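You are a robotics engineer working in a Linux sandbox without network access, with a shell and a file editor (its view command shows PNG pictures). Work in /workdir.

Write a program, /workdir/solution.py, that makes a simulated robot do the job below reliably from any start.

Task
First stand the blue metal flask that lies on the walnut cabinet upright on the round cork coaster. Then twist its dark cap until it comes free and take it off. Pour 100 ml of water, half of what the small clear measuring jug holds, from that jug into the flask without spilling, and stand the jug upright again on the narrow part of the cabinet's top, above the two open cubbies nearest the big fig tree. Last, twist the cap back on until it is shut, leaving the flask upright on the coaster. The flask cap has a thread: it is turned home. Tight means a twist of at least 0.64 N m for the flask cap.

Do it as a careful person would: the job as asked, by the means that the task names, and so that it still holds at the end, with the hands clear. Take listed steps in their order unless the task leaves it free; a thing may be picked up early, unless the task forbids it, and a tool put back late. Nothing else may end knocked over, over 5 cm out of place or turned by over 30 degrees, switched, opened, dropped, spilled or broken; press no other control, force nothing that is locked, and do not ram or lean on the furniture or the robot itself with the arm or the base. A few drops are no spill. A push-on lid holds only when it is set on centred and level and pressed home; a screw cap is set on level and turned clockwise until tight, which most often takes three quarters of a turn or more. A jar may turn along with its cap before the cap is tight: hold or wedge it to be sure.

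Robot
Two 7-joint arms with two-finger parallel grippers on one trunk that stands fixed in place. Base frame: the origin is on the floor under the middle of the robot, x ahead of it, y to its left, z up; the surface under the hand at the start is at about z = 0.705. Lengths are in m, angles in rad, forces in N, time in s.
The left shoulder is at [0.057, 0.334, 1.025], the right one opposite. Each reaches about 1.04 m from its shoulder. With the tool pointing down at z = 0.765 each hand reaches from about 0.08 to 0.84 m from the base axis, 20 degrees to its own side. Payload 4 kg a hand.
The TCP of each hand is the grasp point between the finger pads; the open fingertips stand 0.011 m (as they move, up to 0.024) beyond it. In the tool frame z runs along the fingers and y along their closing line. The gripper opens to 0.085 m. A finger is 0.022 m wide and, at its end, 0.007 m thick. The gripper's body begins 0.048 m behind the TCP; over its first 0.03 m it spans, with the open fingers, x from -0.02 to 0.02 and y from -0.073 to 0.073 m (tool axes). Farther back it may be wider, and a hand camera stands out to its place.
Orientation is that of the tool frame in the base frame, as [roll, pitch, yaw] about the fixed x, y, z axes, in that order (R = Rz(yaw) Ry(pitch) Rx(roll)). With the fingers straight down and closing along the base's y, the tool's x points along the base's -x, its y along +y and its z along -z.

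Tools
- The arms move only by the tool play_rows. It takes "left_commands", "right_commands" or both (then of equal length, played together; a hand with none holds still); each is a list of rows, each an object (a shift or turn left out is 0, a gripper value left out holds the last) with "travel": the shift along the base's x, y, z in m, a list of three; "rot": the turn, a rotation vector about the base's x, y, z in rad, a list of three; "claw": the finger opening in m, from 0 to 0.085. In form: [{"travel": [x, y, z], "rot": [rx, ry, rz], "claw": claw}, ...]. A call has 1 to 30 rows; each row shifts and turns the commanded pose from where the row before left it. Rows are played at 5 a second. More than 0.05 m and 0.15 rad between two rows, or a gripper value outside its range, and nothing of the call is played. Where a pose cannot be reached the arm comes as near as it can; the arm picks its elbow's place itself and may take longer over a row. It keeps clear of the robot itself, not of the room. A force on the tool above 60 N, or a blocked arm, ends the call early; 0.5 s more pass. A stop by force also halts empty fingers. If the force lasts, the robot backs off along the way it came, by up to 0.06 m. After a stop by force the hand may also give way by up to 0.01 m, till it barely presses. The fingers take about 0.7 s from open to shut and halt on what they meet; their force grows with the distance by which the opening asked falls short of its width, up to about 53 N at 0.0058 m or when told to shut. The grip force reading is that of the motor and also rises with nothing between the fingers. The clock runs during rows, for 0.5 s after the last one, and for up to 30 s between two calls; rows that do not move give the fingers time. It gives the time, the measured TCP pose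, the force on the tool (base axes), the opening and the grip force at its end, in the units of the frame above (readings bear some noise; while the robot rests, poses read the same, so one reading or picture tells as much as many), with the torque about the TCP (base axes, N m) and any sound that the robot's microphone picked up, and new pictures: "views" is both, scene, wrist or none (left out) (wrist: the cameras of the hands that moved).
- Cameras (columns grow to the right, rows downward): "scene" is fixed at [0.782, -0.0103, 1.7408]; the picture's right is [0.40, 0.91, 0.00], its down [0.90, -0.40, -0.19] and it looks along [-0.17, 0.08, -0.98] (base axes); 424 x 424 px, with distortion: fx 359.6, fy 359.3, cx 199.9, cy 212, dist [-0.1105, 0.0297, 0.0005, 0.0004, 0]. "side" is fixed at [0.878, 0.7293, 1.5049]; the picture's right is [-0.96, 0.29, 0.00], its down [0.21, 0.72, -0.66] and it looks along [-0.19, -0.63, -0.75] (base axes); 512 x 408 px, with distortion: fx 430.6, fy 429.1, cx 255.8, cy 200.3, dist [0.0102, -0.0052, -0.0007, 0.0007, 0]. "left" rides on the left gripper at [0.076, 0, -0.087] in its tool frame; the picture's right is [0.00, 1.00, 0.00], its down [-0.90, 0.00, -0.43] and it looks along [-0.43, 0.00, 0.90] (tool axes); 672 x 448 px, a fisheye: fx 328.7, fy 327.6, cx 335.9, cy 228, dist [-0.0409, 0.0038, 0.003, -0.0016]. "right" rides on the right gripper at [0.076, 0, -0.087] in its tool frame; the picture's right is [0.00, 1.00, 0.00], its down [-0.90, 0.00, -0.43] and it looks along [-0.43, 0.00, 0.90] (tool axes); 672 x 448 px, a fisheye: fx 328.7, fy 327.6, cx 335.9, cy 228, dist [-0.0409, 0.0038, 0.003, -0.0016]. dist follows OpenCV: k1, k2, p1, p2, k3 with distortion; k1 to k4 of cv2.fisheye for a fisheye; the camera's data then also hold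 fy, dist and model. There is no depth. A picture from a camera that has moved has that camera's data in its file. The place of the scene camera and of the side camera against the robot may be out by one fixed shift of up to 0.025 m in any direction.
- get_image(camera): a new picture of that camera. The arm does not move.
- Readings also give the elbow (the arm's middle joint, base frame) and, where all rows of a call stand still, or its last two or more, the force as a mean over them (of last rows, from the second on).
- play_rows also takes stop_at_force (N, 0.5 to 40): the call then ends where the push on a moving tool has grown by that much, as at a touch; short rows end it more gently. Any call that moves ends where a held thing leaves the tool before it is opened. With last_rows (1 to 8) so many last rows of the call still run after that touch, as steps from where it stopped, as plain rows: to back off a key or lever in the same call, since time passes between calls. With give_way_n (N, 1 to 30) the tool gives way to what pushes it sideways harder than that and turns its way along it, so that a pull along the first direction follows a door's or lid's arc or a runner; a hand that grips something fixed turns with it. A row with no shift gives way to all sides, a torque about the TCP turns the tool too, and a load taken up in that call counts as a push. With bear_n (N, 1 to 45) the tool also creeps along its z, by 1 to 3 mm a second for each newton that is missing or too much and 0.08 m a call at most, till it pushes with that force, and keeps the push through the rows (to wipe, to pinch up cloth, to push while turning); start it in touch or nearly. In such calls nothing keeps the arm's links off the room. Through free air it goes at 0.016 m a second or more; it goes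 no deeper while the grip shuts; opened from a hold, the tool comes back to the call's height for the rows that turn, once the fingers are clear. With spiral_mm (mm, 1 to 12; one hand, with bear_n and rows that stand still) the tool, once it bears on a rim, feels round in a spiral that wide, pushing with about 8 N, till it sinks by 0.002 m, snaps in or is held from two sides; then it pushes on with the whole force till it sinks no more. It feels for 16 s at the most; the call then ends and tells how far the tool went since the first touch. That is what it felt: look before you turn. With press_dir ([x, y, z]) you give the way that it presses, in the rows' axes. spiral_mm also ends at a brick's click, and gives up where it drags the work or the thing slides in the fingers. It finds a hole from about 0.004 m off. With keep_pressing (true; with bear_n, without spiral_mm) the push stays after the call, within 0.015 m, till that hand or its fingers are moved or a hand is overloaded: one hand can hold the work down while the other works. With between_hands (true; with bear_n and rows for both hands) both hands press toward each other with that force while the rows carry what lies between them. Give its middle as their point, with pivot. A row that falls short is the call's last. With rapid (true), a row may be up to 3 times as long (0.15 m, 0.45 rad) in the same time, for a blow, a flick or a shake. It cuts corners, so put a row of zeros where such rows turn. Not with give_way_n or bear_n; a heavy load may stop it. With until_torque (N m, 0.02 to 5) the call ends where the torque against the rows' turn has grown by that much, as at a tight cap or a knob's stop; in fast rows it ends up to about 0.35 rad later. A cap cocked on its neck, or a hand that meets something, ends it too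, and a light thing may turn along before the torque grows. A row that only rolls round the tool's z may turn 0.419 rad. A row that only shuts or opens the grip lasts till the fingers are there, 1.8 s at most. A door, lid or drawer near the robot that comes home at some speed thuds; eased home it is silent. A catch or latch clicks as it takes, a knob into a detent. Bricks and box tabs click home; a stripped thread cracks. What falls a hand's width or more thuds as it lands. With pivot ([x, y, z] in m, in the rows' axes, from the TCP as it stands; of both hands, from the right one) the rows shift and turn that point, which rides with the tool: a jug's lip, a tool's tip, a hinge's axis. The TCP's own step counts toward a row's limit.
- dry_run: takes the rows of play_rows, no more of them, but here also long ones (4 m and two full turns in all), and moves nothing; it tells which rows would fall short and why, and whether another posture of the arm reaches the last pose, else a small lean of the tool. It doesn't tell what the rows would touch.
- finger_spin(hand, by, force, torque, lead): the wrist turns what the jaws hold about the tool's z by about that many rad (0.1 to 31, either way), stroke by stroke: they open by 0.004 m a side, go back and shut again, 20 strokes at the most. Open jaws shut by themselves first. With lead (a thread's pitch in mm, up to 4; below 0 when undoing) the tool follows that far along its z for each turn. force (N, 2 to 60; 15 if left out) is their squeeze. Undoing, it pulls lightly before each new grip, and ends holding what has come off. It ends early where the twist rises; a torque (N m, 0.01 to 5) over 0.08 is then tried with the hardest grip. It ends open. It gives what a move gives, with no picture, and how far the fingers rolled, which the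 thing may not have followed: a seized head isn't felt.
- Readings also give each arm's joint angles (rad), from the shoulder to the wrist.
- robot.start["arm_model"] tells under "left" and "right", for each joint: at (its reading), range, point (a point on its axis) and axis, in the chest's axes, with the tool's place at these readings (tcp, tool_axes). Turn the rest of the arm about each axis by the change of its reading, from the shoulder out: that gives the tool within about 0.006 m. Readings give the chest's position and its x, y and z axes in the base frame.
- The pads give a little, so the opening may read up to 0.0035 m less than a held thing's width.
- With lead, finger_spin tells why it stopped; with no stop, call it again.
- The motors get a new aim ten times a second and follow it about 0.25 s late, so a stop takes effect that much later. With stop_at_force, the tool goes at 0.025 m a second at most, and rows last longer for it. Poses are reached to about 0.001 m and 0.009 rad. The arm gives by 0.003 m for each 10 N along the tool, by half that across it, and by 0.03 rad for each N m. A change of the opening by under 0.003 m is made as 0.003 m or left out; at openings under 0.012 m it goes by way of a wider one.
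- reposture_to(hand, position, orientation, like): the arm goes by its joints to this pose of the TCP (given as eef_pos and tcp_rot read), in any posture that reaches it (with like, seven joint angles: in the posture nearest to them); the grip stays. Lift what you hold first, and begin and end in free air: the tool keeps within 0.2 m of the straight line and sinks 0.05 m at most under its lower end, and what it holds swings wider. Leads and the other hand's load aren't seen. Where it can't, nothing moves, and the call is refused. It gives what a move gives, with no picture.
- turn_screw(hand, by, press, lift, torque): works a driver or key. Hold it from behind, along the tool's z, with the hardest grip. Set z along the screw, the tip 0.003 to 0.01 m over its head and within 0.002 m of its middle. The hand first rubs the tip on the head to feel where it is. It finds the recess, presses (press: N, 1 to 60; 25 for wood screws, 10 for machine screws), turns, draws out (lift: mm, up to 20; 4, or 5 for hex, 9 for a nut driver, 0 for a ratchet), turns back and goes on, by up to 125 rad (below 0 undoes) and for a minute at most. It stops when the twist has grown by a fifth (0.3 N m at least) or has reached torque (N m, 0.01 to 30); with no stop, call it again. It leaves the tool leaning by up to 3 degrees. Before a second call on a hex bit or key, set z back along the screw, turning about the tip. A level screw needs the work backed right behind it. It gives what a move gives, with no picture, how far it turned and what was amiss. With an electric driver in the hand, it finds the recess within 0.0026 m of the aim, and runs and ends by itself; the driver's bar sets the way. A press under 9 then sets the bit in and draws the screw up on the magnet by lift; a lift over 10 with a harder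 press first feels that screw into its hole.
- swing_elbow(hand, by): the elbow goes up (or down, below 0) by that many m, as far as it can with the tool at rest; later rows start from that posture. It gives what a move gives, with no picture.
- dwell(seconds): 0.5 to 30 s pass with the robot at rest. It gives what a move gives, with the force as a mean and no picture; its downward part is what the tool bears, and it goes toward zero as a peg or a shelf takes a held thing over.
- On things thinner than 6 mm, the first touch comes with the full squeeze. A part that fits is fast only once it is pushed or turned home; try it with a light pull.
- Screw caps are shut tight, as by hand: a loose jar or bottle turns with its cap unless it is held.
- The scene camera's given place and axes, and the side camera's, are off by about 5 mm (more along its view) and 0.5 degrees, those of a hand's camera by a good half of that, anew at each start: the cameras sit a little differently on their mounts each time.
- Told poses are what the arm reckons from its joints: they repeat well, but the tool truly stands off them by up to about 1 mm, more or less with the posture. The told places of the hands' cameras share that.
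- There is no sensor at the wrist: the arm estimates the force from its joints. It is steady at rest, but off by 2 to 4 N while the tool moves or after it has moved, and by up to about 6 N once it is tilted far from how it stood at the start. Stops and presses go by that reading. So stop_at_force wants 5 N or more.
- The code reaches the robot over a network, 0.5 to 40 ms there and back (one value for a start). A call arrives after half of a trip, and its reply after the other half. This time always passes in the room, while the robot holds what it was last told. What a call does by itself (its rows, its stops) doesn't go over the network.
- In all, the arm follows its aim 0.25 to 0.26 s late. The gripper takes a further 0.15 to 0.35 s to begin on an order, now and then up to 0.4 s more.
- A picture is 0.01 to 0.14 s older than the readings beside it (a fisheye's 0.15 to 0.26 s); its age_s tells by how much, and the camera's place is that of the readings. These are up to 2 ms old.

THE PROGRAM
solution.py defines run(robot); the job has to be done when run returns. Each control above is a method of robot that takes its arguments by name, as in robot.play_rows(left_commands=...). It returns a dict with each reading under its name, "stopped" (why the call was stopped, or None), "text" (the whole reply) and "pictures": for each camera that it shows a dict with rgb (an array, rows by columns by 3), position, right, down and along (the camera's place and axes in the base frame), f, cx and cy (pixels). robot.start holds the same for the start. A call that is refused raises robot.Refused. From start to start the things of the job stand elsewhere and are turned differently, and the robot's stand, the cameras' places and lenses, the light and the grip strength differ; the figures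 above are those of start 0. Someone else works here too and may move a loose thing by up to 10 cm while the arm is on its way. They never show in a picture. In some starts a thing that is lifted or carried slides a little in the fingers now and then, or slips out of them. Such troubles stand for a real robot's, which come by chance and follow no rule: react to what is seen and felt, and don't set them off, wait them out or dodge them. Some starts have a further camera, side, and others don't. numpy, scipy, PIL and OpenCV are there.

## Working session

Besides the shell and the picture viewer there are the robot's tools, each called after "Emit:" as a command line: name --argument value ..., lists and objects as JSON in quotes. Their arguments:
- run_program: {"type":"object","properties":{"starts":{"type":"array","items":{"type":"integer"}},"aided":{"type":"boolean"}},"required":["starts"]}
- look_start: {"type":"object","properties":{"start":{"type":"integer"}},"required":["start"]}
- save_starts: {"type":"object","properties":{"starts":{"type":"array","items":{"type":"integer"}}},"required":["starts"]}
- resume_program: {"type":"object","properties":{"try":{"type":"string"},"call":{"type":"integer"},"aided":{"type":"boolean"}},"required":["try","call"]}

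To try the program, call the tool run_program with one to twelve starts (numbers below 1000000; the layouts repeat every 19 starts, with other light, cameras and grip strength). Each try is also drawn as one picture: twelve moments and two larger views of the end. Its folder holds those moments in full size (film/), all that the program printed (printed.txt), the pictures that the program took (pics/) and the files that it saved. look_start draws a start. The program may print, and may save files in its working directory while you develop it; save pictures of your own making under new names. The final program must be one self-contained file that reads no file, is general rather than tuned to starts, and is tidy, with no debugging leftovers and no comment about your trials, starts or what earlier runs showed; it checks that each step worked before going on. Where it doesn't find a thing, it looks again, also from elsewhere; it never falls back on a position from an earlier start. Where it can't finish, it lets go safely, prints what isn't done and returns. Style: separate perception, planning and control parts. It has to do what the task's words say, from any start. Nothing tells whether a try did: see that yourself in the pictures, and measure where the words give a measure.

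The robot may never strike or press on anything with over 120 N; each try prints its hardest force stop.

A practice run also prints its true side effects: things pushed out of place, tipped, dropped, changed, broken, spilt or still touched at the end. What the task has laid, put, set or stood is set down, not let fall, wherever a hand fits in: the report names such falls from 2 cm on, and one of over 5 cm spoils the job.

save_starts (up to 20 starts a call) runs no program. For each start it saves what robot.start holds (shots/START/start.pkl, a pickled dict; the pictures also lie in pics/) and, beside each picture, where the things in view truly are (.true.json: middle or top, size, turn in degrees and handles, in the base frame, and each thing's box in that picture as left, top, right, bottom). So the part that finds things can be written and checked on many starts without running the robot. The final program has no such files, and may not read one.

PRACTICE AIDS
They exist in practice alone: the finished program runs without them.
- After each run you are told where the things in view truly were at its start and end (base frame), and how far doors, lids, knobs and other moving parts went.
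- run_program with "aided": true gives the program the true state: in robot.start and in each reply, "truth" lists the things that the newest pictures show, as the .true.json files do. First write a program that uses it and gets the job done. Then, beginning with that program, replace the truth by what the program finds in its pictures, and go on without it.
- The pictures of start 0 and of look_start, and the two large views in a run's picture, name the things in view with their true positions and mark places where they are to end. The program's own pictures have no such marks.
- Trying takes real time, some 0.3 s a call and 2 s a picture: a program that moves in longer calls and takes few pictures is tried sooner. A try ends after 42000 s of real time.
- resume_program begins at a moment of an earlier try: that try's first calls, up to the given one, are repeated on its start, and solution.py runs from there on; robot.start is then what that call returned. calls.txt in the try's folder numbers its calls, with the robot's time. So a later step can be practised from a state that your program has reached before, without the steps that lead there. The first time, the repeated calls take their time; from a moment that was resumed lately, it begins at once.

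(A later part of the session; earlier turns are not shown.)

```bash
cd /workdir && cat src/50_job*
```

```text
# ----------------------------------------------------------------------------------------------
# The job
# ----------------------------------------------------------------------------------------------

POUR_ML, LEEWAY_ML, GAUGE_ML = 100.0, 12.0, 8.0
LEAD, THREAD = 0.004 / (2 * np.pi), rad(450)
TIGHT_NM = 1.1


class Job(Crew):
    """The steps of the job. The worker holds the flask and pours; the twister sees to the cap."""

    STEPS, TROUBLES = 30, 8

    def __init__(self, robot):
        super().__init__(robot)
        self.worker = self.twister = None
        self.shared = self.shut = False
        self.filled, self.poured, self.pourings = None, 0.0, 0
        self.unscrewed = 0.0

    def run(self):
        troubles, upset = 0, False
        for _ in range(self.STEPS):
            try:
                step = self.survey if self.world is None else self.recover if upset else self.next_step()
                if step is None:
                    break
                step()
                upset = False
            except Trouble as trouble:
                print(f"Trouble: {trouble}.")
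                troubles, upset = troubles + 1, True
                if troubles == self.TROUBLES:
                    break

    def next_step(self):
        """What is to be done next, as things stand now."""
        self.glance()
        if self.filled is None:
            return self.measure_fill
        if not self.shared:
            return self.share_out
        if not self.on_coaster():
            return self.stand_flask
        if not self.has_water():
            return self.open_flask if self.world.capped else self.pour
        if not self.jug_is_away():
            return self.move_jug_away
        return None if self.shut else self.shut_flask

    def on_coaster(self):
        flask = self.world.flask
        return flask is not None and not lies(flask) and span(flask[:3, 3], self.world.seat) < 0.013

    def has_water(self):
        return self.poured > POUR_ML - LEEWAY_ML or self.pourings > 2

    def jug_is_away(self):
        return self.world.jug is not None and self.world.cabinet.margin(self.world.jug[:3, 3], True) > JUG_RIM_R

    def undone(self):
        seen = self.world is not None and self.world.coaster is not None
        done = {"stand the flask on the coaster": seen and self.on_coaster(),
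                "take off its cap": seen and (self.pourings or not self.world.capped),
                "pour 100 ml into it": abs(self.poured - POUR_ML) < LEEWAY_ML,
                "stand the jug on the narrow top": self.pourings and self.jug_is_away(),
                "shut the flask again": self.shut}
        return [part for part, is_done in done.items() if not is_done]

    def clear_hands(self):
        """Sets down what the hands hold and takes them away from the things."""
        arms = sorted(self.arms.values(), key=lambda arm: arm is self.worker)
        with contextlib.suppress(Trouble):
            self.unload(arms[0])
        for arm in arms[::-1]:
            self.unload(arm)
        for arm in arms:
            self.stand_by(arm)

    def recover(self):
        self.clear_hands()
        for thing in ("flask", "jug"):
            self.find(thing, *self.arms.values())
        self.sees("scene", "coaster")
        if self.world.cap is None and not lies(self.world.flask) and self.unscrewed > THREAD / 2:
            self.world.capped = self.eyes.capped(self.world, HANDS)
        self.shared = False

    def wind_down(self):
        for _ in range(2):
            with contextlib.suppress(Trouble):
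                if self.world is not None and self.world.coaster is not None:
                    self.clear_hands()
                break
        if self.undone():
            print(f"Not done: {'; '.join(self.undone())}.")

    # Survey, and who does what

    def survey(self):
        cabinet = self.eyes.cabinet()
        if cabinet is None:
            for arm in self.arms.values():
                arm.move([shifted(arm.aim, (-0.05, 0.0, 0.04))], FREE)
            raise Trouble("the cabinet is not to be seen")
        self.world = World(cabinet)
        try:
            for thing in [thing for thing in ("coaster", "flask", "jug") if not self.sees("scene", thing)]:
                self.search(thing)
            for thing in ("jug", "flask"):
                self.look_closely(thing)
            self.eyes.refine(self.world)
        except Trouble:
            self.world = None
            raise

    def twist_plans(self, world, worker, elsewhere=True):
        """Ways for one hand to hold the flask, on the coaster if possible, each with the other hand's strokes."""
        holding, chain = Planner(worker.chain, world), self.partner(worker).chain
        stations = [None]
        if elsewhere:
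            spots = holding.free_spots("flask", 0.07)
            awkward = np.maximum(*(np.abs(span(spots, c.shoulder) - 0.7) for c in (worker.chain, chain)))
            stations += list(spots[np.argsort(awkward)[:8]])
        for station in stations:
            plans = []
            for hold in best_routes(worker.chain, holding.holds(station), near=worker.q, enough=5):
                bodies = arm_bodies(worker.chain, hold.postures[-1], hold.grip.width)
                twists = Planner(chain, world.but(flask=hold.goal), bodies).twists(CAP_GRIPS)
                twist = best(best_routes(chain, twists, enough=4))
                if twist:
                    hold.score += twist.score
                    plans.append(hold)
            if plans:
                return ranked(plans)
        return []

    def share_out(self):
        """Picks the worker, and moves the jug first if it is in the way or out of the worker's reach."""
        stood = self.world.but(flask=standing(self.world.seat), capped=True, cap=None)
        arms = sorted(self.nearest((self.world.seat + self.world.jug[:3, 3]) / 2), key=lambda arm: arm is not self.worker)
        for elsewhere, worker in itertools.product((False, True), arms):
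            self.worker, self.twister, self.shared = worker, self.partner(worker), True
            pourer = Planner(worker.chain, stood.but(capped=False))
            if self.twist_plans(stood, worker, elsewhere):
                if self.has_water() or best(pourer.pours(), 1) or best(pourer.stagings(pourer), 1):
                    return
            for arm in [] if self.has_water() else arms:
                for move in itertools.islice(Planner(arm.chain, self.world).stagings(pourer), 3):
                    if self.twist_plans(stood.but(jug=move.goal), worker, elsewhere):
                        return self.stage_jug(arm, pourer)
        self.shared = False
        raise Trouble("the things are out of reach")

    def stage_jug(self, arm, pourer):
        """Stands the jug where the worker can take it by the handle and pour."""
        route = self.take(arm, "jug", lambda: ranked(self.planner(arm).stagings(pourer), 3))
        self.carry(arm, [route.goal], "a better place for the jug")
        self.find("jug", arm)

    # The flask

    def stand_flask(self):
        plans = {arm: best(Planner(arm.chain, self.world).flask_moves()) for arm in self.arms.values()}
        able = [arm for arm in plans if plans[arm]]
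        if not able:
            raise Trouble("the flask is out of reach")
        arm = max(able, key=lambda arm: plans[arm].score + 0.5 * (arm is self.twister))
        self.stand_by(self.partner(arm))
        self.take(arm, "flask", lambda: ranked(self.planner(arm).flask_moves()))
        if lies(arm.held):
            route = self.onward(arm, self.planner(arm).stand_ups(arm.grip, arm.held), "the coaster")
            arm.move([key for leg in route.legs[:2] for key in leg.keys[1:]], LOADED)
            self.track(arm)
        self.onto_coaster(arm)

    def onto_coaster(self, arm):
        self.glance()
        self.sees(self.partner(arm).hand, "coaster")
        self.carry(arm, [self.world.seat], "the coaster")
        self.find("flask", arm)
        self.sees(arm.hand, "coaster")

    def hold_flask(self):
        """The worker grips the flask, and takes it to where the twister can work if that is not the coaster."""
        worker = self.worker
        self.stand_by(self.twister)
        route = self.take(worker, "flask", lambda: self.twist_plans(self.world, worker))
        if len(route.legs) > 1:
            self.carry(worker, [route.goal], "a place that both hands reach", leave=False)
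        self.world.flask = settled("flask", worker.held, self.world)

    def leave_flask(self):
        """The twister makes way, and the worker lets go of the flask on the coaster."""
        self.stand_by(self.twister)
        if span(self.world.flask[:3, 3], self.world.seat) > COASTER_R:
            self.world.flask = None
            self.onto_coaster(self.worker)
        else:
            self.worker.let_go()
            self.find("flask", self.worker)

    # The cap

    def twist_routes(self, grips):
        """The worker never stands quite as it was planned, and may use up some of the margin."""
        planner = self.planner(self.twister)
        planner.bodies = planner.bodies - [0, 0, 0, 0.008]
        return best_routes(self.twister.chain, planner.twists(grips), near=self.twister.q)

    def reach_cap_on_flask(self):
        """Brings the twister's fingers about the cap; gives the flask's foot and the yaws of the strokes."""
        twister = self.twister
        route = self.travel_to(twister, self.twist_routes(CAP_GRIPS), "the cap")
        twister.claw(FULL_OPEN)
        self.sees(twister.hand, "flask")
        foot = self.world.flask[:3, 3]
        twister.enter(route.grip, cap_seat(standing(foot + self.cap_rise(), route.yaws[0])) @ route.grip.tool)
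        return foot, route.yaws

    def cap_rise(self):
        return LEAD * np.clip(self.unscrewed, 0, THREAD) * UP

    def grip_cap(self):
        if not self.twister.close():
            raise Trouble("the cap is not on the flask")

    def cap_is_loose(self):
        """Pulls the cap a little, and sees whether the flask in the other hand comes along."""
        twister, rest, apart = self.twister, self.twister.aim, self.twister.pose[2, 3] - self.worker.pose[2, 3]
        twister.go([shifted(rest, 0.008 * UP)], CREEP)
        if twister.pose[2, 3] - self.worker.pose[2, 3] - apart > 0.0058:
            return True
        twister.go([rest], CREEP)
        return False

    def unscrew(self, foot, yaws):
        """Turns the cap, stroke by stroke, until it comes free, and stands it on the top."""
        twister, (low, high) = self.twister, yaws
        for _ in range(int(3 * THREAD / (high - low))):
            self.grip_cap()
            twister.swing(foot + self.cap_rise(), (low, high), LEAD * (high - low), 0.13)
            self.unscrewed += high - low
            if self.unscrewed > 0.6 * THREAD and self.cap_is_loose():
                break
            twister.release()
            twister.swing(foot + self.cap_rise(), (high, low), 0.0, 0.14)
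        else:
            raise Trouble("the cap does not come off")
        self.world.capped, self.unscrewed, twister.taken_from = False, THREAD, None
        self.take_cap_away(foot, (high, low))

    def take_cap_away(self, foot, yaws):
        twister = self.twister
        twister.move([cap_seat(standing(foot + 0.05 * UP, yaws[0])) @ twister.grip.tool], NEAR)
        twister.swing(foot + 0.05 * UP, yaws, 0.0, 0.14)
        twister.move([shifted(twister.aim, -0.10 * level(yaws[1]))], LOADED)
        routes = best_routes(twister.chain, self.planner(twister).cap_puts(twister.grip), near=twister.q)
        self.set_down(twister, self.travel_to(twister, routes, "a place for the cap").goal)
        twister.let_go()
        self.find("cap", twister)

    def open_flask(self):
        self.hold_flask()
        self.unscrew(*self.reach_cap_on_flask())
        self.leave_flask()

    def fetch_cap(self):
        """Takes the cap from the top to beside the flask's neck; gives the yaws of the strokes."""
        twister = self.twister
        grips = [route.grip for route in self.twist_routes(CAP_GRIPS)]
        grips = sorted(set(grips), key=grips.index)
        self.take(twister, "cap", lambda: best_routes(twister.chain, self.planner(twister).cap_takes(grips), near=twister.q))
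        twister.move([shifted(twister.aim, 0.1 * UP)], LEVEL)
        return self.travel_to(twister, [route.reversed() for route in self.twist_routes([twister.grip])], "the flask").yaws

    def set_cap_on(self, foot, yaws):
        """Lowers the cap over the neck, feeling for it if it meets the rim; tells whether it sits on the thread."""
        twister, (low, high) = self.twister, yaws

        def over(height, yaw):
            return cap_seat(standing(foot + height * UP, yaw)) @ twister.grip.tool

        def sits():
            return twister.held[2, 3] < cap_seat(standing(foot + self.cap_rise()))[2, 3] + 0.007
        twister.move([over(0.05, low)], LEVEL)
        twister.swing(foot + 0.05 * UP, (low, high), 0.0, 0.14)
        self.track(twister)
        if differs(twister.grip.tool, twister.grip.unslid.tool, 0.005, 0.1):
            return False
        twister.move([over(0.03, high)], NEAR)
        twister.lower(over(LEAD * THREAD - 0.003, high), 8)
        if not sits():
            twister.feel_for_hole()
        return sits()

    def screw(self, foot, yaws):
        """Turns the cap, which the twister holds at the end of a stroke, until two strokes in a row stop."""
        twister, (low, high), stops = self.twister, yaws, 0
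        while stops < 2:
            if self.unscrewed < -2 * THREAD:
                raise Trouble("the cap does not get tight")
            limit = TIGHT_NM if self.unscrewed > -0.3 * THREAD else 0.75 * TIGHT_NM
            start = foot + self.cap_rise() - 0.001 * UP
            drop = LEAD * np.clip(self.unscrewed, 0, high - low)
            stopped = twister.swing(start, (high, low), -drop, 0.08, until_torque=limit)
            yaw = high - wrap(high - bearing(twister.held[:3, 0]))
            self.unscrewed -= high - yaw
            stops = (stops + 1 if high - yaw < rad(25) else 1) if stopped else 0
            twister.release()
            twister.swing(foot + self.cap_rise(), (yaw, high if stops < 2 else low), 0.0, 0.14)
            if stops < 2:
                self.grip_cap()

    def shut_flask(self):
        twister = self.twister
        if not self.world.capped:
            self.find("cap")
        self.hold_flask()
        if self.world.capped:
            foot, yaws = self.reach_cap_on_flask()
            twister.swing(foot + self.cap_rise(), yaws, 0.0, 0.14)
            self.grip_cap()
        for attempt in itertools.count():
            if self.world.capped:
                self.screw(foot, yaws)
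                if self.unscrewed < 0.5 * THREAD:
                    break
                print("The cap got stiff too soon and is taken off again.")
                self.unscrew(foot, yaws)
            if attempt == 4:
                raise Trouble("the cap does not go on")
            yaws = self.fetch_cap()
            self.sees(twister.hand, "flask")
            foot = self.world.flask[:3, 3]
            self.world.capped = self.set_cap_on(foot, yaws)
            if not self.world.capped:
                self.take_cap_away(foot, yaws[::-1])
        self.shut = True
        twister.let_go()
        self.leave_flask()

    # The water

    def measure_fill(self):
        """The jug is said to hold twice the amount to pour; a clearly different reading overrules that."""
        self.filled = 2 * POUR_ML
        seen = self.gauge()
        if seen and abs(seen - self.filled) > GAUGE_ML:
            self.filled = seen

    def pour(self):
        worker, twister = self.worker, self.twister
        if not best(self.planner(worker).pours(), 1):
            return self.stage_jug(worker, self.planner(worker))
        self.take(worker, "jug", lambda: ranked(self.planner(worker).pours(), 24))
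        worker.move([shifted(worker.aim, 0.03 * UP - 0.005 * self.world.cabinet.back)], NEAR)
        self.track(worker)
        route = self.onward(worker, self.planner(worker).tilts(worker.grip, worker.held), "pour")
        swept = arm_bodies(worker.chain, route.postures[::3], FULL_OPEN, worker.grip)
        target = apply(self.world.flask, MOUTH_H * UP) - 0.03 * level(route.azimuth)
        self.look_at(twister, target, (0.28, 0.34, 0.42, 0.52), (50, 40, 60, 30), rad(35), swept)
        self.watch_flask()
        worker.move(route.legs[0].keys[1:], LEVEL)
        self.tip(route.azimuth)
        self.put_jug_away(worker)

    def watch_flask(self):
        before = self.world.flask
        if not self.sees(self.twister.hand, "flask"):
            self.sees("scene", "flask")
        if differs(before, self.world.flask, 0.012, 0.5):
            raise Trouble("the flask is no longer where it was")

    def tip(self, azimuth):
        """Tips the jug till it keeps no more than it is to keep, waits for the stream to end, and rights it."""
        worker = self.worker

        def keys(*tilts):
            return [pouring_pose(self.world.flask, azimuth, tilt) @ worker.grip.tool for tilt in tilts]
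        to_keep = self.filled - POUR_ML
        steepest, brim = tilt_keeping(to_keep), tilt_keeping(self.filled - self.poured) - rad(4)
        self.track(worker)
        worker.move(keys(0, rad(20), rad(40), POUR_READY), LEVEL)
        try:
            self.watch_flask()
            self.track(worker)
            worker.move(keys(POUR_READY), NEAR)
            self.pourings += 1
            rows = paced([worker.aim, *keys(brim)], LEVEL) + paced(keys(brim, steepest), POURING)
            if worker.play(rows):
                raise Trouble("the jug met something while it poured")
            worker.move(keys(steepest), POURING)
            worker.wait(2.5)
            self.poured, self.eyes.water = POUR_ML, height_of(to_keep)
        finally:
            if worker.grip:
                worker.go(keys(POUR_READY, rad(40), rad(20), 0), LEVEL)

    def put_jug_away(self, arm):
        def leaves_room(route):
            return self.twist_plans(self.world.but(jug=route.goal, capped=True, cap=None), self.worker, False)
        self.track(arm)
        self.carry(arm, self.planner(arm).jug_spots(), "the narrow top", enough=20, suits=leaves_room)
        self.find("jug", arm)
        left = self.gauge()
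        if left:
            self.poured = self.filled - left

    def move_jug_away(self):
        for arm in self.nearest(self.world.jug[:3, 3]):
            if best(self.planner(arm).jug_moves(), 1):
                self.take(arm, "jug", lambda: ranked(self.planner(arm).jug_moves(), 4))
                return self.put_jug_away(arm)
        raise Trouble("the jug is out of reach")


def run(robot):
    job = Job(robot)
    try:
        job.run()
    finally:
        job.wind_down()
```

```bash
cd /workdir && cat src/45_crew.py src/40_control.py
```

```text
# ----------------------------------------------------------------------------------------------
# Control: both arms with their eyes
# ----------------------------------------------------------------------------------------------

class Crew:
    """Moving about, looking for things, taking them and setting them down."""

    def __init__(self, robot):
        self.arms = {}
        self.arms.update({hand: Arm(robot, hand, self.arms) for hand in HANDS})
        self.eyes, self.world = Eyes(robot, self.arms), None

    def partner(self, arm):
        return self.arms[other(arm.hand)]

    def nearest(self, point):
        return sorted(self.arms.values(), key=lambda arm: span(arm.chain.shoulder, point))

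    def planner(self, arm, past_partner=False):
        """Plans leave out the other arm, which makes way, unless it is at work or they are to go past it."""
        partner = self.partner(arm)
        if not past_partner and not partner.engaged:
            return Planner(arm.chain, self.world)
        bodies = arm_bodies(partner.chain, partner.q, partner.opening, partner.grip if self.hangs(partner) else None)
        return Planner(arm.chain, self.world, bodies)

    def hangs(self, arm):
        """Whether the hand holds something that nothing else bears."""
        thing = arm.grip and arm.grip.thing
        return bool(thing) and getattr(self.world, thing) is None and not (thing == "cap" and self.world.capped)

    # Moving about

    def make_way(self, arm, route):
        """Sends the other arm aside if this arm's route comes near it; False if it finds no way."""
        partner = self.partner(arm)
        swept = arm_bodies(arm.chain, route.postures[::3], FULL_OPEN, route.legs[-1].load)
        own = arm_bodies(partner.chain, partner.q, partner.opening)
        gaps = np.linalg.norm(own[:, None, :3] - swept[:, :3], axis=2) - own[:, 3:] - swept[:, 3]
        return bool(partner.engaged) or gaps.min() > 0.06 or self.stand_by(partner, swept)

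    def travel(self, arm, routes, make_way=True):
        """Goes to the start of the first of these routes to which there is a way; None if there is none."""
        for route in routes:
            if make_way and not self.make_way(arm, route):
                continue
            way = self.planner(arm, True).transit(arm.q, arm.aim, route, arm.opening, arm.grip)
            if way:
                (out, postures, back), pace = way, LOADED if arm.grip else FREE
                arm.move(out, pace)
                with contextlib.suppress(Refusal):
                    if postures:
                        arm.reposture(postures, back[0])
                        arm.move(back, pace)
                    return route
        return None

    def travel_to(self, arm, routes, what):
        route = self.travel(arm, routes)
        if route is None:
            raise Trouble(f"the {arm.hand} hand finds no way to {what}")
        return route

    def onward(self, arm, routes, what, enough=6, suits=lambda route: True):
        """The best of these routes from the posture that the arm is in, if possible one that suits."""
        routes = best_routes(arm.chain, routes, arm.q, enough=enough)
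        for route in itertools.chain(filter(suits, routes), routes):
            if self.make_way(arm, route):
                return route
        raise Trouble(f"the {arm.hand} hand finds no way to {what}")

    def look_at(self, arm, target, distances, dips, outward=0.0, keep_off=None):
        planner = self.planner(arm, True)
        if keep_off is not None:
            planner.bodies = np.concatenate([planner.bodies, keep_off + [0, 0, 0, 0.05]])
        looks = itertools.chain(*(planner.looks(target, d, dips, outward, arm.opening) for d in distances))
        return self.travel(arm, best_routes(arm.chain, looks, near=arm.q, enough=10), False) is not None

    def stand_by(self, arm, keep_off=None):
        """Takes a hand out of the way, to where its camera sees the coaster and what stands on it."""
        distances = max(0.5, span(self.world.seat, arm.chain.shoulder) - 0.5) + np.array([0, 0.12, 0.25, 0.4])
        return any(self.look_at(arm, self.world.seat, distances, (48, 38, 58, 28), rad(outward), keep_off)
                   for outward in (45, 70, 20))

    # Looking

    def sees(self, camera, thing, anywhere=False):
        """Looks for a thing with one camera. From afar, only a clear change of its place is taken over."""
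        found, known = self.eyes.locate(thing, self.world, camera, anywhere), getattr(self.world, thing)
        if found is None:
            return False
        doubt = 0.025 if camera == "scene" else 0.012 * (self.eyes.distance(camera, found) > 0.48)
        if known is None or not doubt or differs(found, known, doubt, 14 * doubt):
            setattr(self.world, thing, found)
        return True

    def glance(self):
        """Checks from above that what was left on the top is still in its place."""
        for thing in ("flask", "jug", "cap", "coaster"):
            covered = thing == "coaster" and self.world.flask is not None and span(self.world.flask[:3, 3], self.world.seat) < 0.03
            if getattr(self.world, thing) is not None and not covered:
                self.sees("scene", thing)

    def find(self, thing, *arms):
        """Looks for a thing from where these hands and the scene camera are, and then from elsewhere."""
        if not any(self.sees(camera, thing) for camera in (*(arm.hand for arm in arms), "scene")):
            self.search(thing)

    def look_closely(self, thing):
        """Measures a thing, and the coaster with it, from close by."""
        middle = apply(getattr(self.world, thing), 0.09 * UP)
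        for arm in self.nearest(middle):
            if self.look_at(arm, middle, (0.30, 0.38, 0.46), (65, 55, 45)):
                self.find(thing, arm)
                self.sees(arm.hand, "coaster")
                return

    def search(self, thing):
        """Goes round with a free hand's camera: to where the thing was last seen, then over the whole top."""
        known, cabinet = getattr(self.world, thing), self.world.cabinet
        targets = [cabinet.point(*spot) for spot in ((0, -0.2), (0, 0.12), (-0.3, -0.45))]
        for target in targets if known is None else [known[:3, 3], *targets]:
            for arm in self.nearest(target):
                if not arm.engaged and self.look_at(arm, target + 0.05 * UP, (0.42, 0.55, 0.7), (60, 45, 35)):
                    if self.sees(arm.hand, thing, True) or self.sees("scene", thing, True):
                        return
        raise Trouble(f"the {thing} is not to be seen")

    def gauge(self):
        """The water (ml) in the standing jug, once two low looks through its wall agree on it; else None."""
        readings = []
        for outward in rad([0, 30, -30, 50]):
            middle = apply(self.world.jug, 0.04 * UP)
            lookers = (arm for arm in self.nearest(middle) if self.look_at(arm, middle, (0.23, 0.29), (24, 19), outward))
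            arm = next(lookers, None)
            seen = arm and self.sees(arm.hand, "jug") and self.eyes.gauge(self.world, arm.hand)
            if seen:
                earlier = min(readings, key=lambda reading: abs(reading - seen), default=np.inf)
                if abs(earlier - seen) < 6:
                    return (earlier + seen) / 2
                readings.append(seen)
        return None

    def track(self, arm):
        """Measures how the held thing sits in the fingers."""
        seen = self.eyes.track(arm.grip.thing, self.world, arm, HANDS if arm.grip.thing == "jug" else [arm.hand])
        if seen is not None:
            arm.grip = arm.grip.slid_to(inverse(seen) @ arm.pose)

    # Taking and setting down

    def take(self, arm, thing, plan):
        """Goes to a thing, looks whether it is still there, and grips it; plan() offers the routes."""
        for attempt in range(5):
            route, planned = self.travel_to(arm, plan(), f"the {thing}"), getattr(self.world, thing)
            arm.claw(route.grip.opening)
            if not self.sees(arm.hand, thing) and attempt < 2:
                self.search(thing)
                continue
            place = getattr(self.world, thing)
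            if differs(planned, place, 0.015, rad(10)):
                self.glance()
                continue
            arm.enter(route.grip, place @ inverse(planned) @ route.legs[0].keys[-1])
            if arm.close():
                setattr(self.world, thing, None)
                arm.taken_from = arm.held
                return route
            arm.let_go()
        raise Trouble(f"the {thing} could not be gripped")

    def set_down(self, arm, goal):
        """Lowers the held thing, which hangs over its goal, until it is borne there; the hand keeps hold.

        A stop higher up than expected is believed only when it comes again on a new try.
        """
        thing = arm.grip.thing
        self.track(arm)
        for leeway in (0.008, 0.04, 0.04):
            arm.move([shifted(goal @ arm.grip.tool, 0.035 * UP)], NEAR)
            arm.lower(shifted(goal @ arm.grip.tool, -0.002 * UP), 10)
            self.track(arm)
            if abs(lean(arm.held) - lean(goal)) < rad(4) and arm.held[2, 3] < goal[2, 3] + leeway:
                setattr(self.world, thing, settled(thing, arm.held, self.world))
                return
        raise Trouble(f"the {thing} does not come to stand")

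    def carry(self, arm, goals, what, leave=True, **choice):
        """Takes the held thing to one of these goals and stands it there."""
        route = self.onward(arm, self.planner(arm).puts(arm.grip, arm.held, goals, leave), what, **choice)
        arm.move(route.legs[0].keys[1:-1], LEVEL)
        self.set_down(arm, route.goal)
        if leave:
            arm.let_go()

    def unload(self, arm):
        """Frees a hand; what hangs in it is stood where it came from, or else on a free spot."""
        if self.hangs(arm) and arm.held[2, 3] < TOP_Z + 0.25:
            with contextlib.suppress(Trouble):
                arm.move([shifted(arm.aim, 0.04 * UP)], NEAR)
        if self.hangs(arm):
            thing = arm.grip.thing
            self.track(arm)
            spots = sorted(self.planner(arm).free_spots(thing, 0.07), key=lambda spot: span(spot, arm.pose[:3, 3]))
            sources = [] if arm.taken_from is None else [arm.taken_from]
            self.carry(arm, sources + spots[:30], f"a place for the {thing}")
        elif arm.engaged:
            arm.let_go()
# ----------------------------------------------------------------------------------------------
# Control: moving the arms and checking that they got there
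# ----------------------------------------------------------------------------------------------

class Trouble(Exception):
    """A step did not work."""


class Refusal(Trouble):
    """The robot would not make a move; nothing has moved."""


# Paces: the largest shift (m) and turn (rad) of one row.
FREE, LOADED, LEVEL, NEAR = (0.045, 0.14), (0.03, 0.12), (0.02, 0.08), (0.012, 0.06)
CREEP, POURING = (0.003, 0.03), (0.005, 0.011)


def paced(keys, pace):
    """Poses for rows through the keys, easing in and out of each bend."""
    poses, run = [], [keys[0]]
    for A, B, C in zip(keys, keys[1:], [*keys[2:], None]):
        run.append(B)
        if C is None or np.linalg.norm(B[:3, 3] - A[:3, 3] - (C[:3, 3] - B[:3, 3])) > 0.005:
            ends = np.cumsum([0] + [max(np.divide(gap(*pair), pace)) + 1e-9 for pair in zip(run, run[1:])])
            if ends[-1] > 0.02:
                weights = np.minimum(1, 0.4 * (1 + np.arange(int(np.ceil(ends[-1] + 1.6)))))
                weights = np.minimum(weights, weights[::-1])
                for s in np.cumsum(weights) / weights.sum() * ends[-1]:
                    i = min(np.searchsorted(ends, s), len(ends) - 1) - 1
                    poses.extend(between(run[i], run[i + 1], [(s - ends[i]) / (ends[i + 1] - ends[i])]))
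            run = [B]
    return poses


class Arm:
    """One arm: its readings, the pose it was last told, and what it holds.

    engaged is the grip by which the fingers stand about a thing; grip is set only while they hold it.
    """

    def __init__(self, robot, hand, arms):
        self.robot, self.hand, self.arms = robot, hand, arms
        self.chain, self.calls = Chain(robot.start, hand), 0
        self.read(robot.start)
        self.aim, self.grip, self.engaged, self.taken_from = self.pose, None, None, None

    def read(self, reply):
        def reading(name):
            return np.array(reply[f"{self.hand}_{name}"], float)
        self.pose = pose(reading("eef_pos"), Rotation.from_euler("xyz", reading("tcp_rot")).as_matrix())
        self.q, self.opening = reading("joint angles"), float(reading("opening"))

    def call(self, control, **arguments):
        """Tells why the robot stopped, if it did; both arms then aim at where they are."""
        try:
            reply = getattr(self.robot, control)(**arguments)
        except self.robot.Refused as refusal:
            raise Refusal(f"the {self.hand} arm refused {control}: {refusal}") from refusal
        self.calls += 1
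        for arm in self.arms.values():
            arm.read(reply)
            if reply["stopped"]:
                arm.aim = arm.pose
        return reply["stopped"]

    @property
    def held(self):
        """Pose of the held thing."""
        return self.pose @ inverse(self.grip.tool)

    def holds(self, grip):
        return 0.6 * grip.width - 0.002 < self.opening < grip.width + 0.007

    def play(self, poses, **options):
        """One row to each pose; tells why the robot stopped, if it did."""
        poses = densify([self.aim, *poses], 0.049, 0.148)[1:]
        for k in range(0, len(poses), 30):
            part = [self.aim, *poses[k:k + 30]]
            rows = [{"travel": (B[:3, 3] - A[:3, 3]).tolist(), "rot": rotation_between(A, B).tolist()}
                    for A, B in zip(part, part[1:])]
            stopped = self.call("play_rows", **{self.hand + "_commands": rows}, **options)
            self.aim = self.pose if stopped else part[-1]
            if self.grip and not self.holds(self.grip):
                thing, self.grip = self.grip.thing, None
                raise Trouble(f"the {thing} slipped out of the {self.hand} hand")
            if stopped:
                return stopped
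        return None

    def go(self, keys, pace, **options):
        return self.play(paced([self.aim, *keys], pace), **options)

    def check_arrival(self, distance, angle):
        if differs(self.pose, self.aim, distance, angle):
            self.go([self.pose], NEAR)
            self.aim = self.pose
            raise Trouble(f"the {self.hand} hand did not get where it should")

    def move(self, keys, pace):
        """Goes through the keys and makes sure of the last."""
        stopped = self.go(keys, pace)
        if stopped:
            raise Trouble(f"the {self.hand} hand was {stopped}")
        self.check_arrival(0.015, 0.08)
        if differs(self.pose, keys[-1], 0.0018, 0.02):
            self.aim = self.pose
            self.go(keys[-1:], NEAR)

    def lower(self, T, force):
        """Creeps down to T unless something bears the hand up first; a stop counts once it is felt twice."""
        stop = np.inf
        while self.go([T], CREEP, stop_at_force=force) and stop - self.pose[2, 3] > 0.003:
            stop = self.pose[2, 3]
            if stop - T[2, 3] < 0.006:
                break

    def feel_for_hole(self):
        """Presses down lightly and circles until the held thing sinks."""
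        self.play([self.aim] * 3, bear_n=10, spiral_mm=6, press_dir=(-UP).tolist())
        self.aim = self.pose

    def reposture(self, stops, goal):
        """Goes by the joints through these postures, in pieces short enough to keep to the checked path."""
        ahead = [q for a, b in zip(stops, stops[1:]) for q in np.linspace(a, b, 2 + int(np.abs(b - a).max() / 1.6))[1:]]
        while ahead:
            T = self.chain.forward(ahead[0][None])[0][0] if len(ahead) > 1 else goal
            try:
                stopped = self.call("reposture_to", hand=self.hand, position=T[:3, 3].tolist(), like=ahead[0].tolist(),
                                    orientation=Rotation.from_matrix(T[:3, :3]).as_euler("xyz").tolist())
            except Refusal:
                if np.abs(ahead[0] - self.q).max() < 0.4:
                    raise
                ahead.insert(0, (ahead[0] + self.q) / 2)
                continue
            self.aim = self.pose if stopped else T
            if stopped:
                raise Trouble(f"the {self.hand} arm was {stopped}")
            ahead.pop(0)

    def claw(self, opening):
        if abs(opening - self.opening) > 0.002:
            self.call("play_rows", **{self.hand + "_commands": [{"claw": opening}]})

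    def enter(self, grip, T):
        """Brings the open fingers about a thing."""
        self.engaged = grip
        self.move([grip.before(T), T], NEAR)

    def close(self):
        """Shuts the fingers; True if they hold something of the right width."""
        self.claw(0.0)
        self.grip = self.engaged if self.holds(self.engaged) else None
        return self.grip is not None

    def release(self):
        self.grip = None
        self.claw(self.engaged.opening)

    def let_go(self):
        """Opens the fingers and draws them back."""
        self.release()
        grip, self.engaged = self.engaged, None
        self.move([grip.before(self.aim)], NEAR)

    def wait(self, seconds):
        self.call("dwell", seconds=seconds)

    def swing(self, foot, yaws, rise, step, **options):
        """Turns the hand about the axis of a flask with its foot here, from one yaw to another, rising on the way."""
        count = max(2, int(np.ceil(abs(yaws[1] - yaws[0]) / step)))
        tool = (self.grip or self.engaged).tool
        poses = [cap_seat(standing(foot + f * rise * UP, yaws[0] + f * (yaws[1] - yaws[0]))) @ tool
                 for f in np.arange(1, count + 1) / count]
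        stopped = self.play(poses, **options)
        self.check_arrival(0.015, 0.25)
        return stopped
```

```bash
cd /workdir && cat src/00_head.py src/10_geometry.py; cat dev/aided.py
```

```text
"""Stand the flask on the coaster, open it, pour 100 ml from the jug into it, put the jug away, shut the flask.

Parts: measures and geometry, perception, planning, control, and the job itself.
"""
import contextlib
import copy
import itertools

import cv2
import numpy as np
from scipy import ndimage
from scipy.spatial.transform import Rotation

# ----------------------------------------------------------------------------------------------
# Measures of the things (m) and geometry
# ----------------------------------------------------------------------------------------------

HANDS = ("left", "right")
UP = np.array([0.0, 0.0, 1.0])
TOP_Z = 0.705
FULL_OPEN = 0.085

COASTER_R, COASTER_H = 0.050, 0.006
FLASK_R, FLASK_H = 0.033, 0.2215
SHOULDER_H, MOUTH_H, NECK_R, BORE_R = 0.1795, 0.2022, 0.0272, 0.0233
CAP_H = 0.041

# Jug frame: origin in the middle of its foot, x toward the spout, z up.
JUG_H, JUG_FLOOR, JUG_FOOT_R, JUG_RIM_R = 0.145, 0.0038, 0.0497, 0.0583
JUG_FLARE = (JUG_RIM_R - JUG_FOOT_R) / JUG_H
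JUG_LIP = np.array([0.072, 0.0, JUG_H])
SPILL_X, HANDLE_X, HANDLE_SLANT = 0.0601, -0.095, 0.036

rad = np.radians
POUR_READY, POUR_STEEPEST = rad(55), rad(82)

# The hand's camera in the tool frame.
CAMERA_AT, CAMERA_DIP = np.array([0.0763, 0.0, -0.0866]), rad(25.5)
CAMERA_ALONG = np.array([-np.sin(CAMERA_DIP), 0.0, np.cos(CAMERA_DIP)])
CAMERA_MOUNT = np.vstack([np.column_stack([(0, 1, 0), np.cross(CAMERA_ALONG, (0, 1, 0)), CAMERA_ALONG, CAMERA_AT]), (0, 0, 0, 1)])


def other(hand):
    return HANDS[1 - HANDS.index(hand)]


def unit(v):
    return np.asarray(v, float) / np.linalg.norm(v, axis=-1, keepdims=True)


def level(yaw):
    """Horizontal unit vector with this bearing."""
    return np.array([np.cos(yaw), np.sin(yaw), 0.0])


def bearing(v):
    return float(np.arctan2(v[1], v[0]))


def wrap(angle):
    return (angle + np.pi) % (2 * np.pi) - np.pi


def turn(x=0.0, y=0.0, z=0.0):
    return Rotation.from_rotvec([x, y, z]).as_matrix()


def pose(p=(0.0, 0.0, 0.0), R=np.eye(3)):
    T = np.eye(4)
    T[:3, :3], T[:3, 3] = R, p
    return T


def inverse(T):
    return pose(-T[:3, :3].T @ T[:3, 3], T[:3, :3].T)


def apply(T, points):
    """Points (n, 3) or one point under one pose or a stack of poses."""
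    points = np.asarray(points, float)
    moved = points @ np.swapaxes(T[..., :3, :3], -1, -2)
    return moved + (T[..., :3, 3] if points.ndim == 1 else T[..., None, :3, 3])


def shifted(T, shift):
    return pose(T[:3, 3] + shift, T[:3, :3])


def backed(T, distance):
    """A tool pose drawn back along its fingers."""
    return shifted(T, -distance * T[:3, 2])


def facing(yaw, pitch, roll=0.0):
    """Tool axes with the fingers at this bearing and dip; without roll the camera is on top."""
    return turn(z=yaw) @ turn(y=pitch) @ np.array([[0.0, 0, 1], [0, -1, 0], [1, 0, 0]]) @ turn(z=roll)


def rotation_between(A, B):
    return Rotation.from_matrix(B[:3, :3] @ A[:3, :3].T).as_rotvec()


def gap(A, B):
    """Distance and angle between two poses."""
    return np.linalg.norm(B[:3, 3] - A[:3, 3]), np.linalg.norm(rotation_between(A, B))


def differs(A, B, distance, angle):
    return max(np.divide(gap(A, B), (distance, angle))) > 1


def between(A, B, parts):
    parts = np.asarray(parts, float)[:, None]
    out = np.tile(np.eye(4), (len(parts), 1, 1))
    out[:, :3, :3] = Rotation.from_rotvec(parts * rotation_between(A, B)).as_matrix() @ A[:3, :3]
    out[:, :3, 3] = A[:3, 3] + parts * (B[:3, 3] - A[:3, 3])
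    return out


def densify(keys, step, swing):
    """Poses through the keys, the first included, no further apart than step and swing."""
    out = [keys[0][None]]
    for A, B in zip(keys, keys[1:]):
        distance, angle = gap(A, B)
        n = max(1, int(np.ceil(max(distance / step, angle / swing))))
        out.append(between(A, B, np.arange(1, n + 1) / n))
    return np.concatenate(out)


def sweep(A, B, long_way=False):
    """Keys from A to B on which the fingers swing the short way while the tool rolls about them."""
    axis = np.cross(A[:3, 2], B[:3, 2])
    swing = axis / max(np.linalg.norm(axis), 1e-9) * np.arctan2(np.linalg.norm(axis), A[:3, 2] @ B[:3, 2])
    roll = bearing((turn(*swing) @ A[:3, :3]).T @ B[:3, 0])
    roll -= long_way * np.copysign(2 * np.pi, roll)
    return [pose(A[:3, 3] + f * (B[:3, 3] - A[:3, 3]), turn(*f * swing) @ A[:3, :3] @ turn(z=f * roll))
            for f in np.linspace(0, 1, 7)]


def standing(foot, yaw=0.0):
    return pose(foot, turn(z=yaw))


def at_height(T, z):
    return shifted(T, (z - T[2, 3]) * UP)


def lean(T):
    return float(np.arccos(np.clip(T[2, 2], -1, 1)))


def lies(T):
    return lean(T) > rad(45)


def ring(radius, z, angles):
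    angles = np.asarray(angles, float)
    return np.stack([radius * np.cos(angles), radius * np.sin(angles), z + 0 * angles], -1)


def around(n):
    return np.arange(n) * 2 * np.pi / n


def fractions(n):
    return (np.arange(n) + 0.5) / n


def span(a, b):
    """Distance between two points as seen from above."""
    return np.linalg.norm((a - b)[..., :2], axis=-1)


def jug_radius(z):
    return JUG_FOOT_R + JUG_FLARE * z


def inner_radius(z):
    return jug_radius(z) - 0.0019


def volume_to(height):
    """Water (ml) in the upright jug when it stands this high."""
    low, high = inner_radius(JUG_FLOOR), inner_radius(height)
    return 1e6 * np.pi * (height - JUG_FLOOR) * (low ** 2 + low * high + high ** 2) / 3


def volume_kept(tilt):
    """The most water (ml) that the jug keeps at this tilt: what lies below the level of its spout."""
    z = JUG_FLOOR + (JUG_H - JUG_FLOOR) * fractions(200)
    shore = np.clip((SPILL_X - (JUG_H - z) / np.tan(tilt)) / inner_radius(z), -1, 1)
    sections = inner_radius(z) ** 2 * (np.arccos(shore) - shore * np.sqrt(1 - shore ** 2))
    return 1e6 * sections.mean() * (JUG_H - JUG_FLOOR)


def height_of(volume):
    heights = np.linspace(JUG_FLOOR, JUG_H, 50)
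    return float(np.interp(volume, volume_to(heights), heights))


def tilt_keeping(volume):
    tilts = np.linspace(POUR_STEEPEST, POUR_READY, 50)
    return float(np.interp(volume, [volume_kept(tilt) for tilt in tilts], tilts))


class Cabinet:
    """The L-shaped top: origin in the middle of its narrow part, back toward the wall, left along the wall."""

    HALF_DEPTH, HALF_LENGTH, WING_DEPTH, WING_USED = 0.188, 0.331, 0.79, 0.52

    def __init__(self, frame):
        self.frame, self.origin, self.back, self.left = frame, frame[:3, 3], frame[:3, 0], frame[:3, 1]
        plant, cloth = self.point(-0.03, -0.88), self.point(0.01, -0.60)
        # Posts to keep off: the corner with the plant, the cloth before it, and the robot's own mast.
        self.clutter = np.array([(*plant[:2], 0.23, TOP_Z + 0.5), (*cloth[:2], 0.11, TOP_Z + 0.055),
                                 (-0.03, 0.0, 0.07, 2.0)])

    def point(self, back, left):
        return self.origin + np.multiply.outer(back, self.back) + np.multiply.outer(left, self.left)

    def margin(self, points, narrow_only=False):
        """How far points lie inside the outline of the top's part that is in use."""
        u, v = (points - self.origin) @ self.back, (points - self.origin) @ self.left
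        end = self.HALF_LENGTH + (0 if narrow_only else self.WING_USED)
        strip = np.minimum(self.HALF_DEPTH - np.abs(u), np.minimum(self.HALF_LENGTH - v, v + end))
        if narrow_only:
            return strip
        wing = np.min([self.HALF_DEPTH - u, u - self.HALF_DEPTH + self.WING_DEPTH, -self.HALF_LENGTH - v, v + end], 0)
        return np.maximum(strip, wing)

    def spots(self, margin, narrow_only=False, step=0.05):
        grid = self.point(*np.meshgrid(np.arange(-0.6, 0.2, step), np.arange(-0.85, 0.35, step))).reshape(-1, 3)
        return grid[self.margin(grid, narrow_only) >= margin]


class World:
    """Where the things are. A thing that is in a hand, or left out of a plan, is None."""

    def __init__(self, cabinet):
        self.cabinet = cabinet
        self.coaster = self.flask = self.cap = self.jug = None
        self.capped = True

    @property
    def seat(self):
        """The middle of the coaster's upper face."""
        return self.coaster[:3, 3]

    def but(self, **changes):
        changed = copy.copy(self)
        changed.__dict__.update(changes)
        return changed
# ---- development only: truth in place of perception, and a log of views ----
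import pickle, time as _time
DEV_LOG=[]
NAMES=dict(jug='measuring jug',cap='flask cap',flask='vacuum flask'); CENTRES=dict(jug=(-0.0145,0,0.0725),cap=(0,0,0.0205),flask=(0,0,0.1015))
class Spy:
    def __init__(s, robot):
        s.r=robot; s.start=robot.start; s.Refused=robot.Refused; s.truth={}; s.t=0; s.n=0; s.note(robot.start); s.prev={}; s.arms={}
    def note(s, rep):
        if isinstance(rep.get('truth'),list):
            for t in rep['truth']: s.truth[t['name']]=t
        s.t=rep.get('time_s',s.t)
    def __getattr__(s, name):
        f=getattr(s.r,name)
        def call(**kw):
            try: rep=f(**kw)
            except s.Refused as e: print('  REFUSED',name,e); raise
            s.note(rep); s.n+=1
            if 'spiral_mm' in kw or 'sound' in rep.get('text','').lower(): print('  TEXT',[l for l in rep.get('text','').splitlines() if not l.startswith(('left_','right_','chest','time_s'))])
            if name!='get_image' and kw.get('seconds')!=0.5:
                h=kw.get('hand') or ('left' if 'left_commands' in kw else 'right')
                rows=kw.get(h+'_commands',[])
                ch=''
                for k,t in s.truth.items():
                    if 'centre' in t:
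                        v=(tuple(t['centre']),t.get('yaw',0),t.get('tilt',0))
                        if s.prev.get(k)!=v: ch+=' %s%s y%.0f t%d'%(k.split()[-1],t['centre'],v[1],v[2])
                        s.prev[k]=v
                Tt=pose(rep[h+'_eef_pos'],Rotation.from_euler('xyz',rep[h+'_tcp_rot']).as_matrix()); a=s.arms.get(h)
                if a and a.grip and NAMES[a.grip.thing] in s.truth:
                    t=s.truth[dict(jug='measuring jug',cap='flask cap',flask='vacuum flask')[a.grip.thing]]
                    E=Tt@inverse(a.grip.tool); c=apply(E,dict(jug=(-0.0145,0,0.0725),cap=(0,0,0.0205),flask=(0,0,0.1015))[a.grip.thing])
                    ch=' HELD %s d%s dt%d'%(a.grip.thing,np.round(1000*(np.array(t['centre'])-c)@Tt[:3,:3]).astype(int).tolist(),t['tilt']-np.degrees(lean(E)))+(' dy%d'%np.degrees(wrap(rad(t['yaw'])-bearing(-E[:3,0]))) if a.grip.thing=='jug' else '')+' |'+ch
                if 'until_torque' in kw: ch=' oM%s'%rep[other(h)+'_moment']+ch
                if a and rows: ch=' lag%s'%np.round(1000*(Tt[:3,3]-a.aim[:3,3]-sum(np.array(r.get('travel',[0,0,0.])) for r in rows))).astype(int).tolist()+ch
                print('  #%d t%.1f %s %s n%d %s o%.4f F%s M%s%s%s q%s |%s'%(s.n,s.t,name[:4],h[0],len(rows),rep[h+'_eef_pos'],rep[h+'_opening'],rep[h+'_force'],rep[h+'_moment'],' STOP '+str(rep['stopped'])[:110] if rep['stopped'] else '',''.join(' SOUND '+str(rep[k]) for k in rep if 'sound' in k),np.round(rep[h+'_joint angles'],2).tolist(),ch))
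            return rep
        return call
def true_pose(T, thing, world=None):
    if thing!='cap' and NAMES.get(thing,thing) not in T: return None
    if thing=='coaster': return pose([*T['coaster']['centre'][:2],TOP_Z+COASTER_H])
    if thing=='jug':
        t=T['measuring jug']; y=rad(t['yaw']+180); return standing(np.array([*t['centre'][:2],t['foot_top_z'][0] if t['foot_top_z'][0]>0.708 else TOP_Z])+0.0145*level(y),y)
    if thing=='cap' and 'flask cap' not in T: return None
    if thing=='cap': return standing([*T['flask cap']['centre'][:2],TOP_Z])
    F=T['vacuum flask']; c=np.array(F['centre'])
    if F['tilt']>45:
        a=level(rad(F['yaw']+90)); return pose(c-0.1015*a,np.column_stack([-UP,np.cross(a,-UP),a]))
    z=c[2]-0.1015
    return standing([c[0],c[1],TOP_Z+COASTER_H if abs(z-0.711)<0.0025 else TOP_Z if abs(z-TOP_Z)<0.0025 else z])
class Eyes(Eyes):
    """the real eyes, with a log"""
    def __init__(s, robot, arms): super().__init__(robot,arms); robot.arms=arms; s.logged=-1; s.log('start',None,None)
    def log(s, tag, world, hand):
        k=len(DEV_LOG); DEV_LOG.append(tag)
        new={c:dict(p,rgb=cv2.imencode('.png',p['rgb'])[1]) for c,p in s.pictures.items() if c!='side'}
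        with open('look%03d.pkl'%k,'wb') as f:
            pickle.dump(dict(tag=tag,hand=hand,truth=dict(s.robot.truth),t=s.robot.t,pics={c:p for c,p in new.items() if hand in (None,c,'both')},water=s.water,scene=s.scene,mounts=s.mounts,
                world=world and dict(world.__dict__,cabinet=(world.cabinet.origin,world.cabinet.back)),start=None if k else {a:b for a,b in s.robot.start.items() if a!='pictures'},
                arms={h:dict(pose=a.pose,q=a.q,opening=a.opening,grip=a.grip and (a.grip.thing,a.grip.tool)) for h,a in s.arms.items()}),f)
        return k
    def locate(s, thing, world, camera, anywhere=False):
        t0=_time.time(); r=super().locate(thing,world,camera,anywhere); f=s.last; known=getattr(world,thing); out=''
        def d(A,B): return '%s a%.0f'%(np.round(1000*(apply(A,0.1*UP*lies(A))-apply(B,0.1*UP*lies(B)))).astype(int).tolist(),np.degrees(gap(A,B)[1]))
        if r is not None:
            out+=' d%.2f at %s'%(s.distance(camera,r),r[:3,3].round(3).tolist())
            if known is not None: out+=' moved '+d(r,known)
            if s.robot.truth and true_pose(s.robot.truth,thing) is not None: out+=' ERR '+d(r,true_pose(s.robot.truth,thing))
        print('  look%d locate %s %s %s %s%s (%.1fs)'%(s.log('locate '+thing,world,camera),thing,camera,'NONE' if r is None else 'ok','%.2f n%d'%(f.score,f.count) if f else '-',out,_time.time()-t0))
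        return r
    def track(s, thing, world, arm, cameras):
        t0=_time.time(); r=super().track(thing,world,arm,cameras); f=s.last; out=' slide %s a%.1f'%(np.round(1000*(apply(f.pose,arm.grip.tool[:3,3])-arm.pose[:3,3])@arm.pose[:3,:3]).astype(int).tolist(),np.degrees(gap(f.pose,arm.held)[1]))
        t=s.robot.truth.get(NAMES[thing])
        if t: out+=' ERR %s dt%.1f'%(np.round(1000*(apply(f.pose,CENTRES[thing])-t['centre'])@arm.pose[:3,:3]).astype(int).tolist(),np.degrees(lean(f.pose))-t['tilt'])+(' dy%.0f'%np.degrees(wrap(bearing(-f.pose[:3,0])-rad(t['yaw']))) if thing=='jug' else '')
        print('  look%d track %s %s %s %.2f n%d lean %.1f%s (%.1fs)'%(s.log('track '+thing,world,'both' if len(cameras)>1 else arm.hand),thing,arm.hand,'NONE' if r is None else 'ok',f.score,f.count,np.degrees(lean(f.pose)),out,_time.time()-t0))
        return r
    def refine(s, world):
        a,b=world.cabinet,s.scene; super().refine(world); print('  look%d refine cabinet'%s.log('refine',world,None),(1e3*(world.cabinet.origin-a.origin)).round(1),'scene',(1e3*(s.scene-b)[:3,3]).round(1))
    def gauge(s, world, camera):
        r=super().gauge(world,camera); print('  look%d gauge'%s.log('gauge',world,camera),camera,r,'level %.1f'%(1e3*s.water)); return r
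    def capped(s, world, cameras):
        r=super().capped(world,cameras); print('  look%d capped'%s.log('capped',world,'both'),r); return r
class Job(Job):
    def next_step(s):
        t0=_time.time(); r=super().next_step(); print('STEP',r and r.__name__,'worker',s.worker and s.worker.hand,'t%.0f'%s.eyes.robot.t); return r
_run=run
def run(robot):
    t0=_time.time()
    import io,sys
    if type(robot).__name__=='Mock': return _run(Spy(robot))
    try:
        with open('log.txt','w',buffering=1) as f, contextlib.redirect_stdout(f): _run(Spy(robot))
    finally: print(' '.join(l.strip() for l in open('log.txt') if not l.startswith(('  ','STEP')))[:600],'real %.0f s'%(_time.time()-t0))
```

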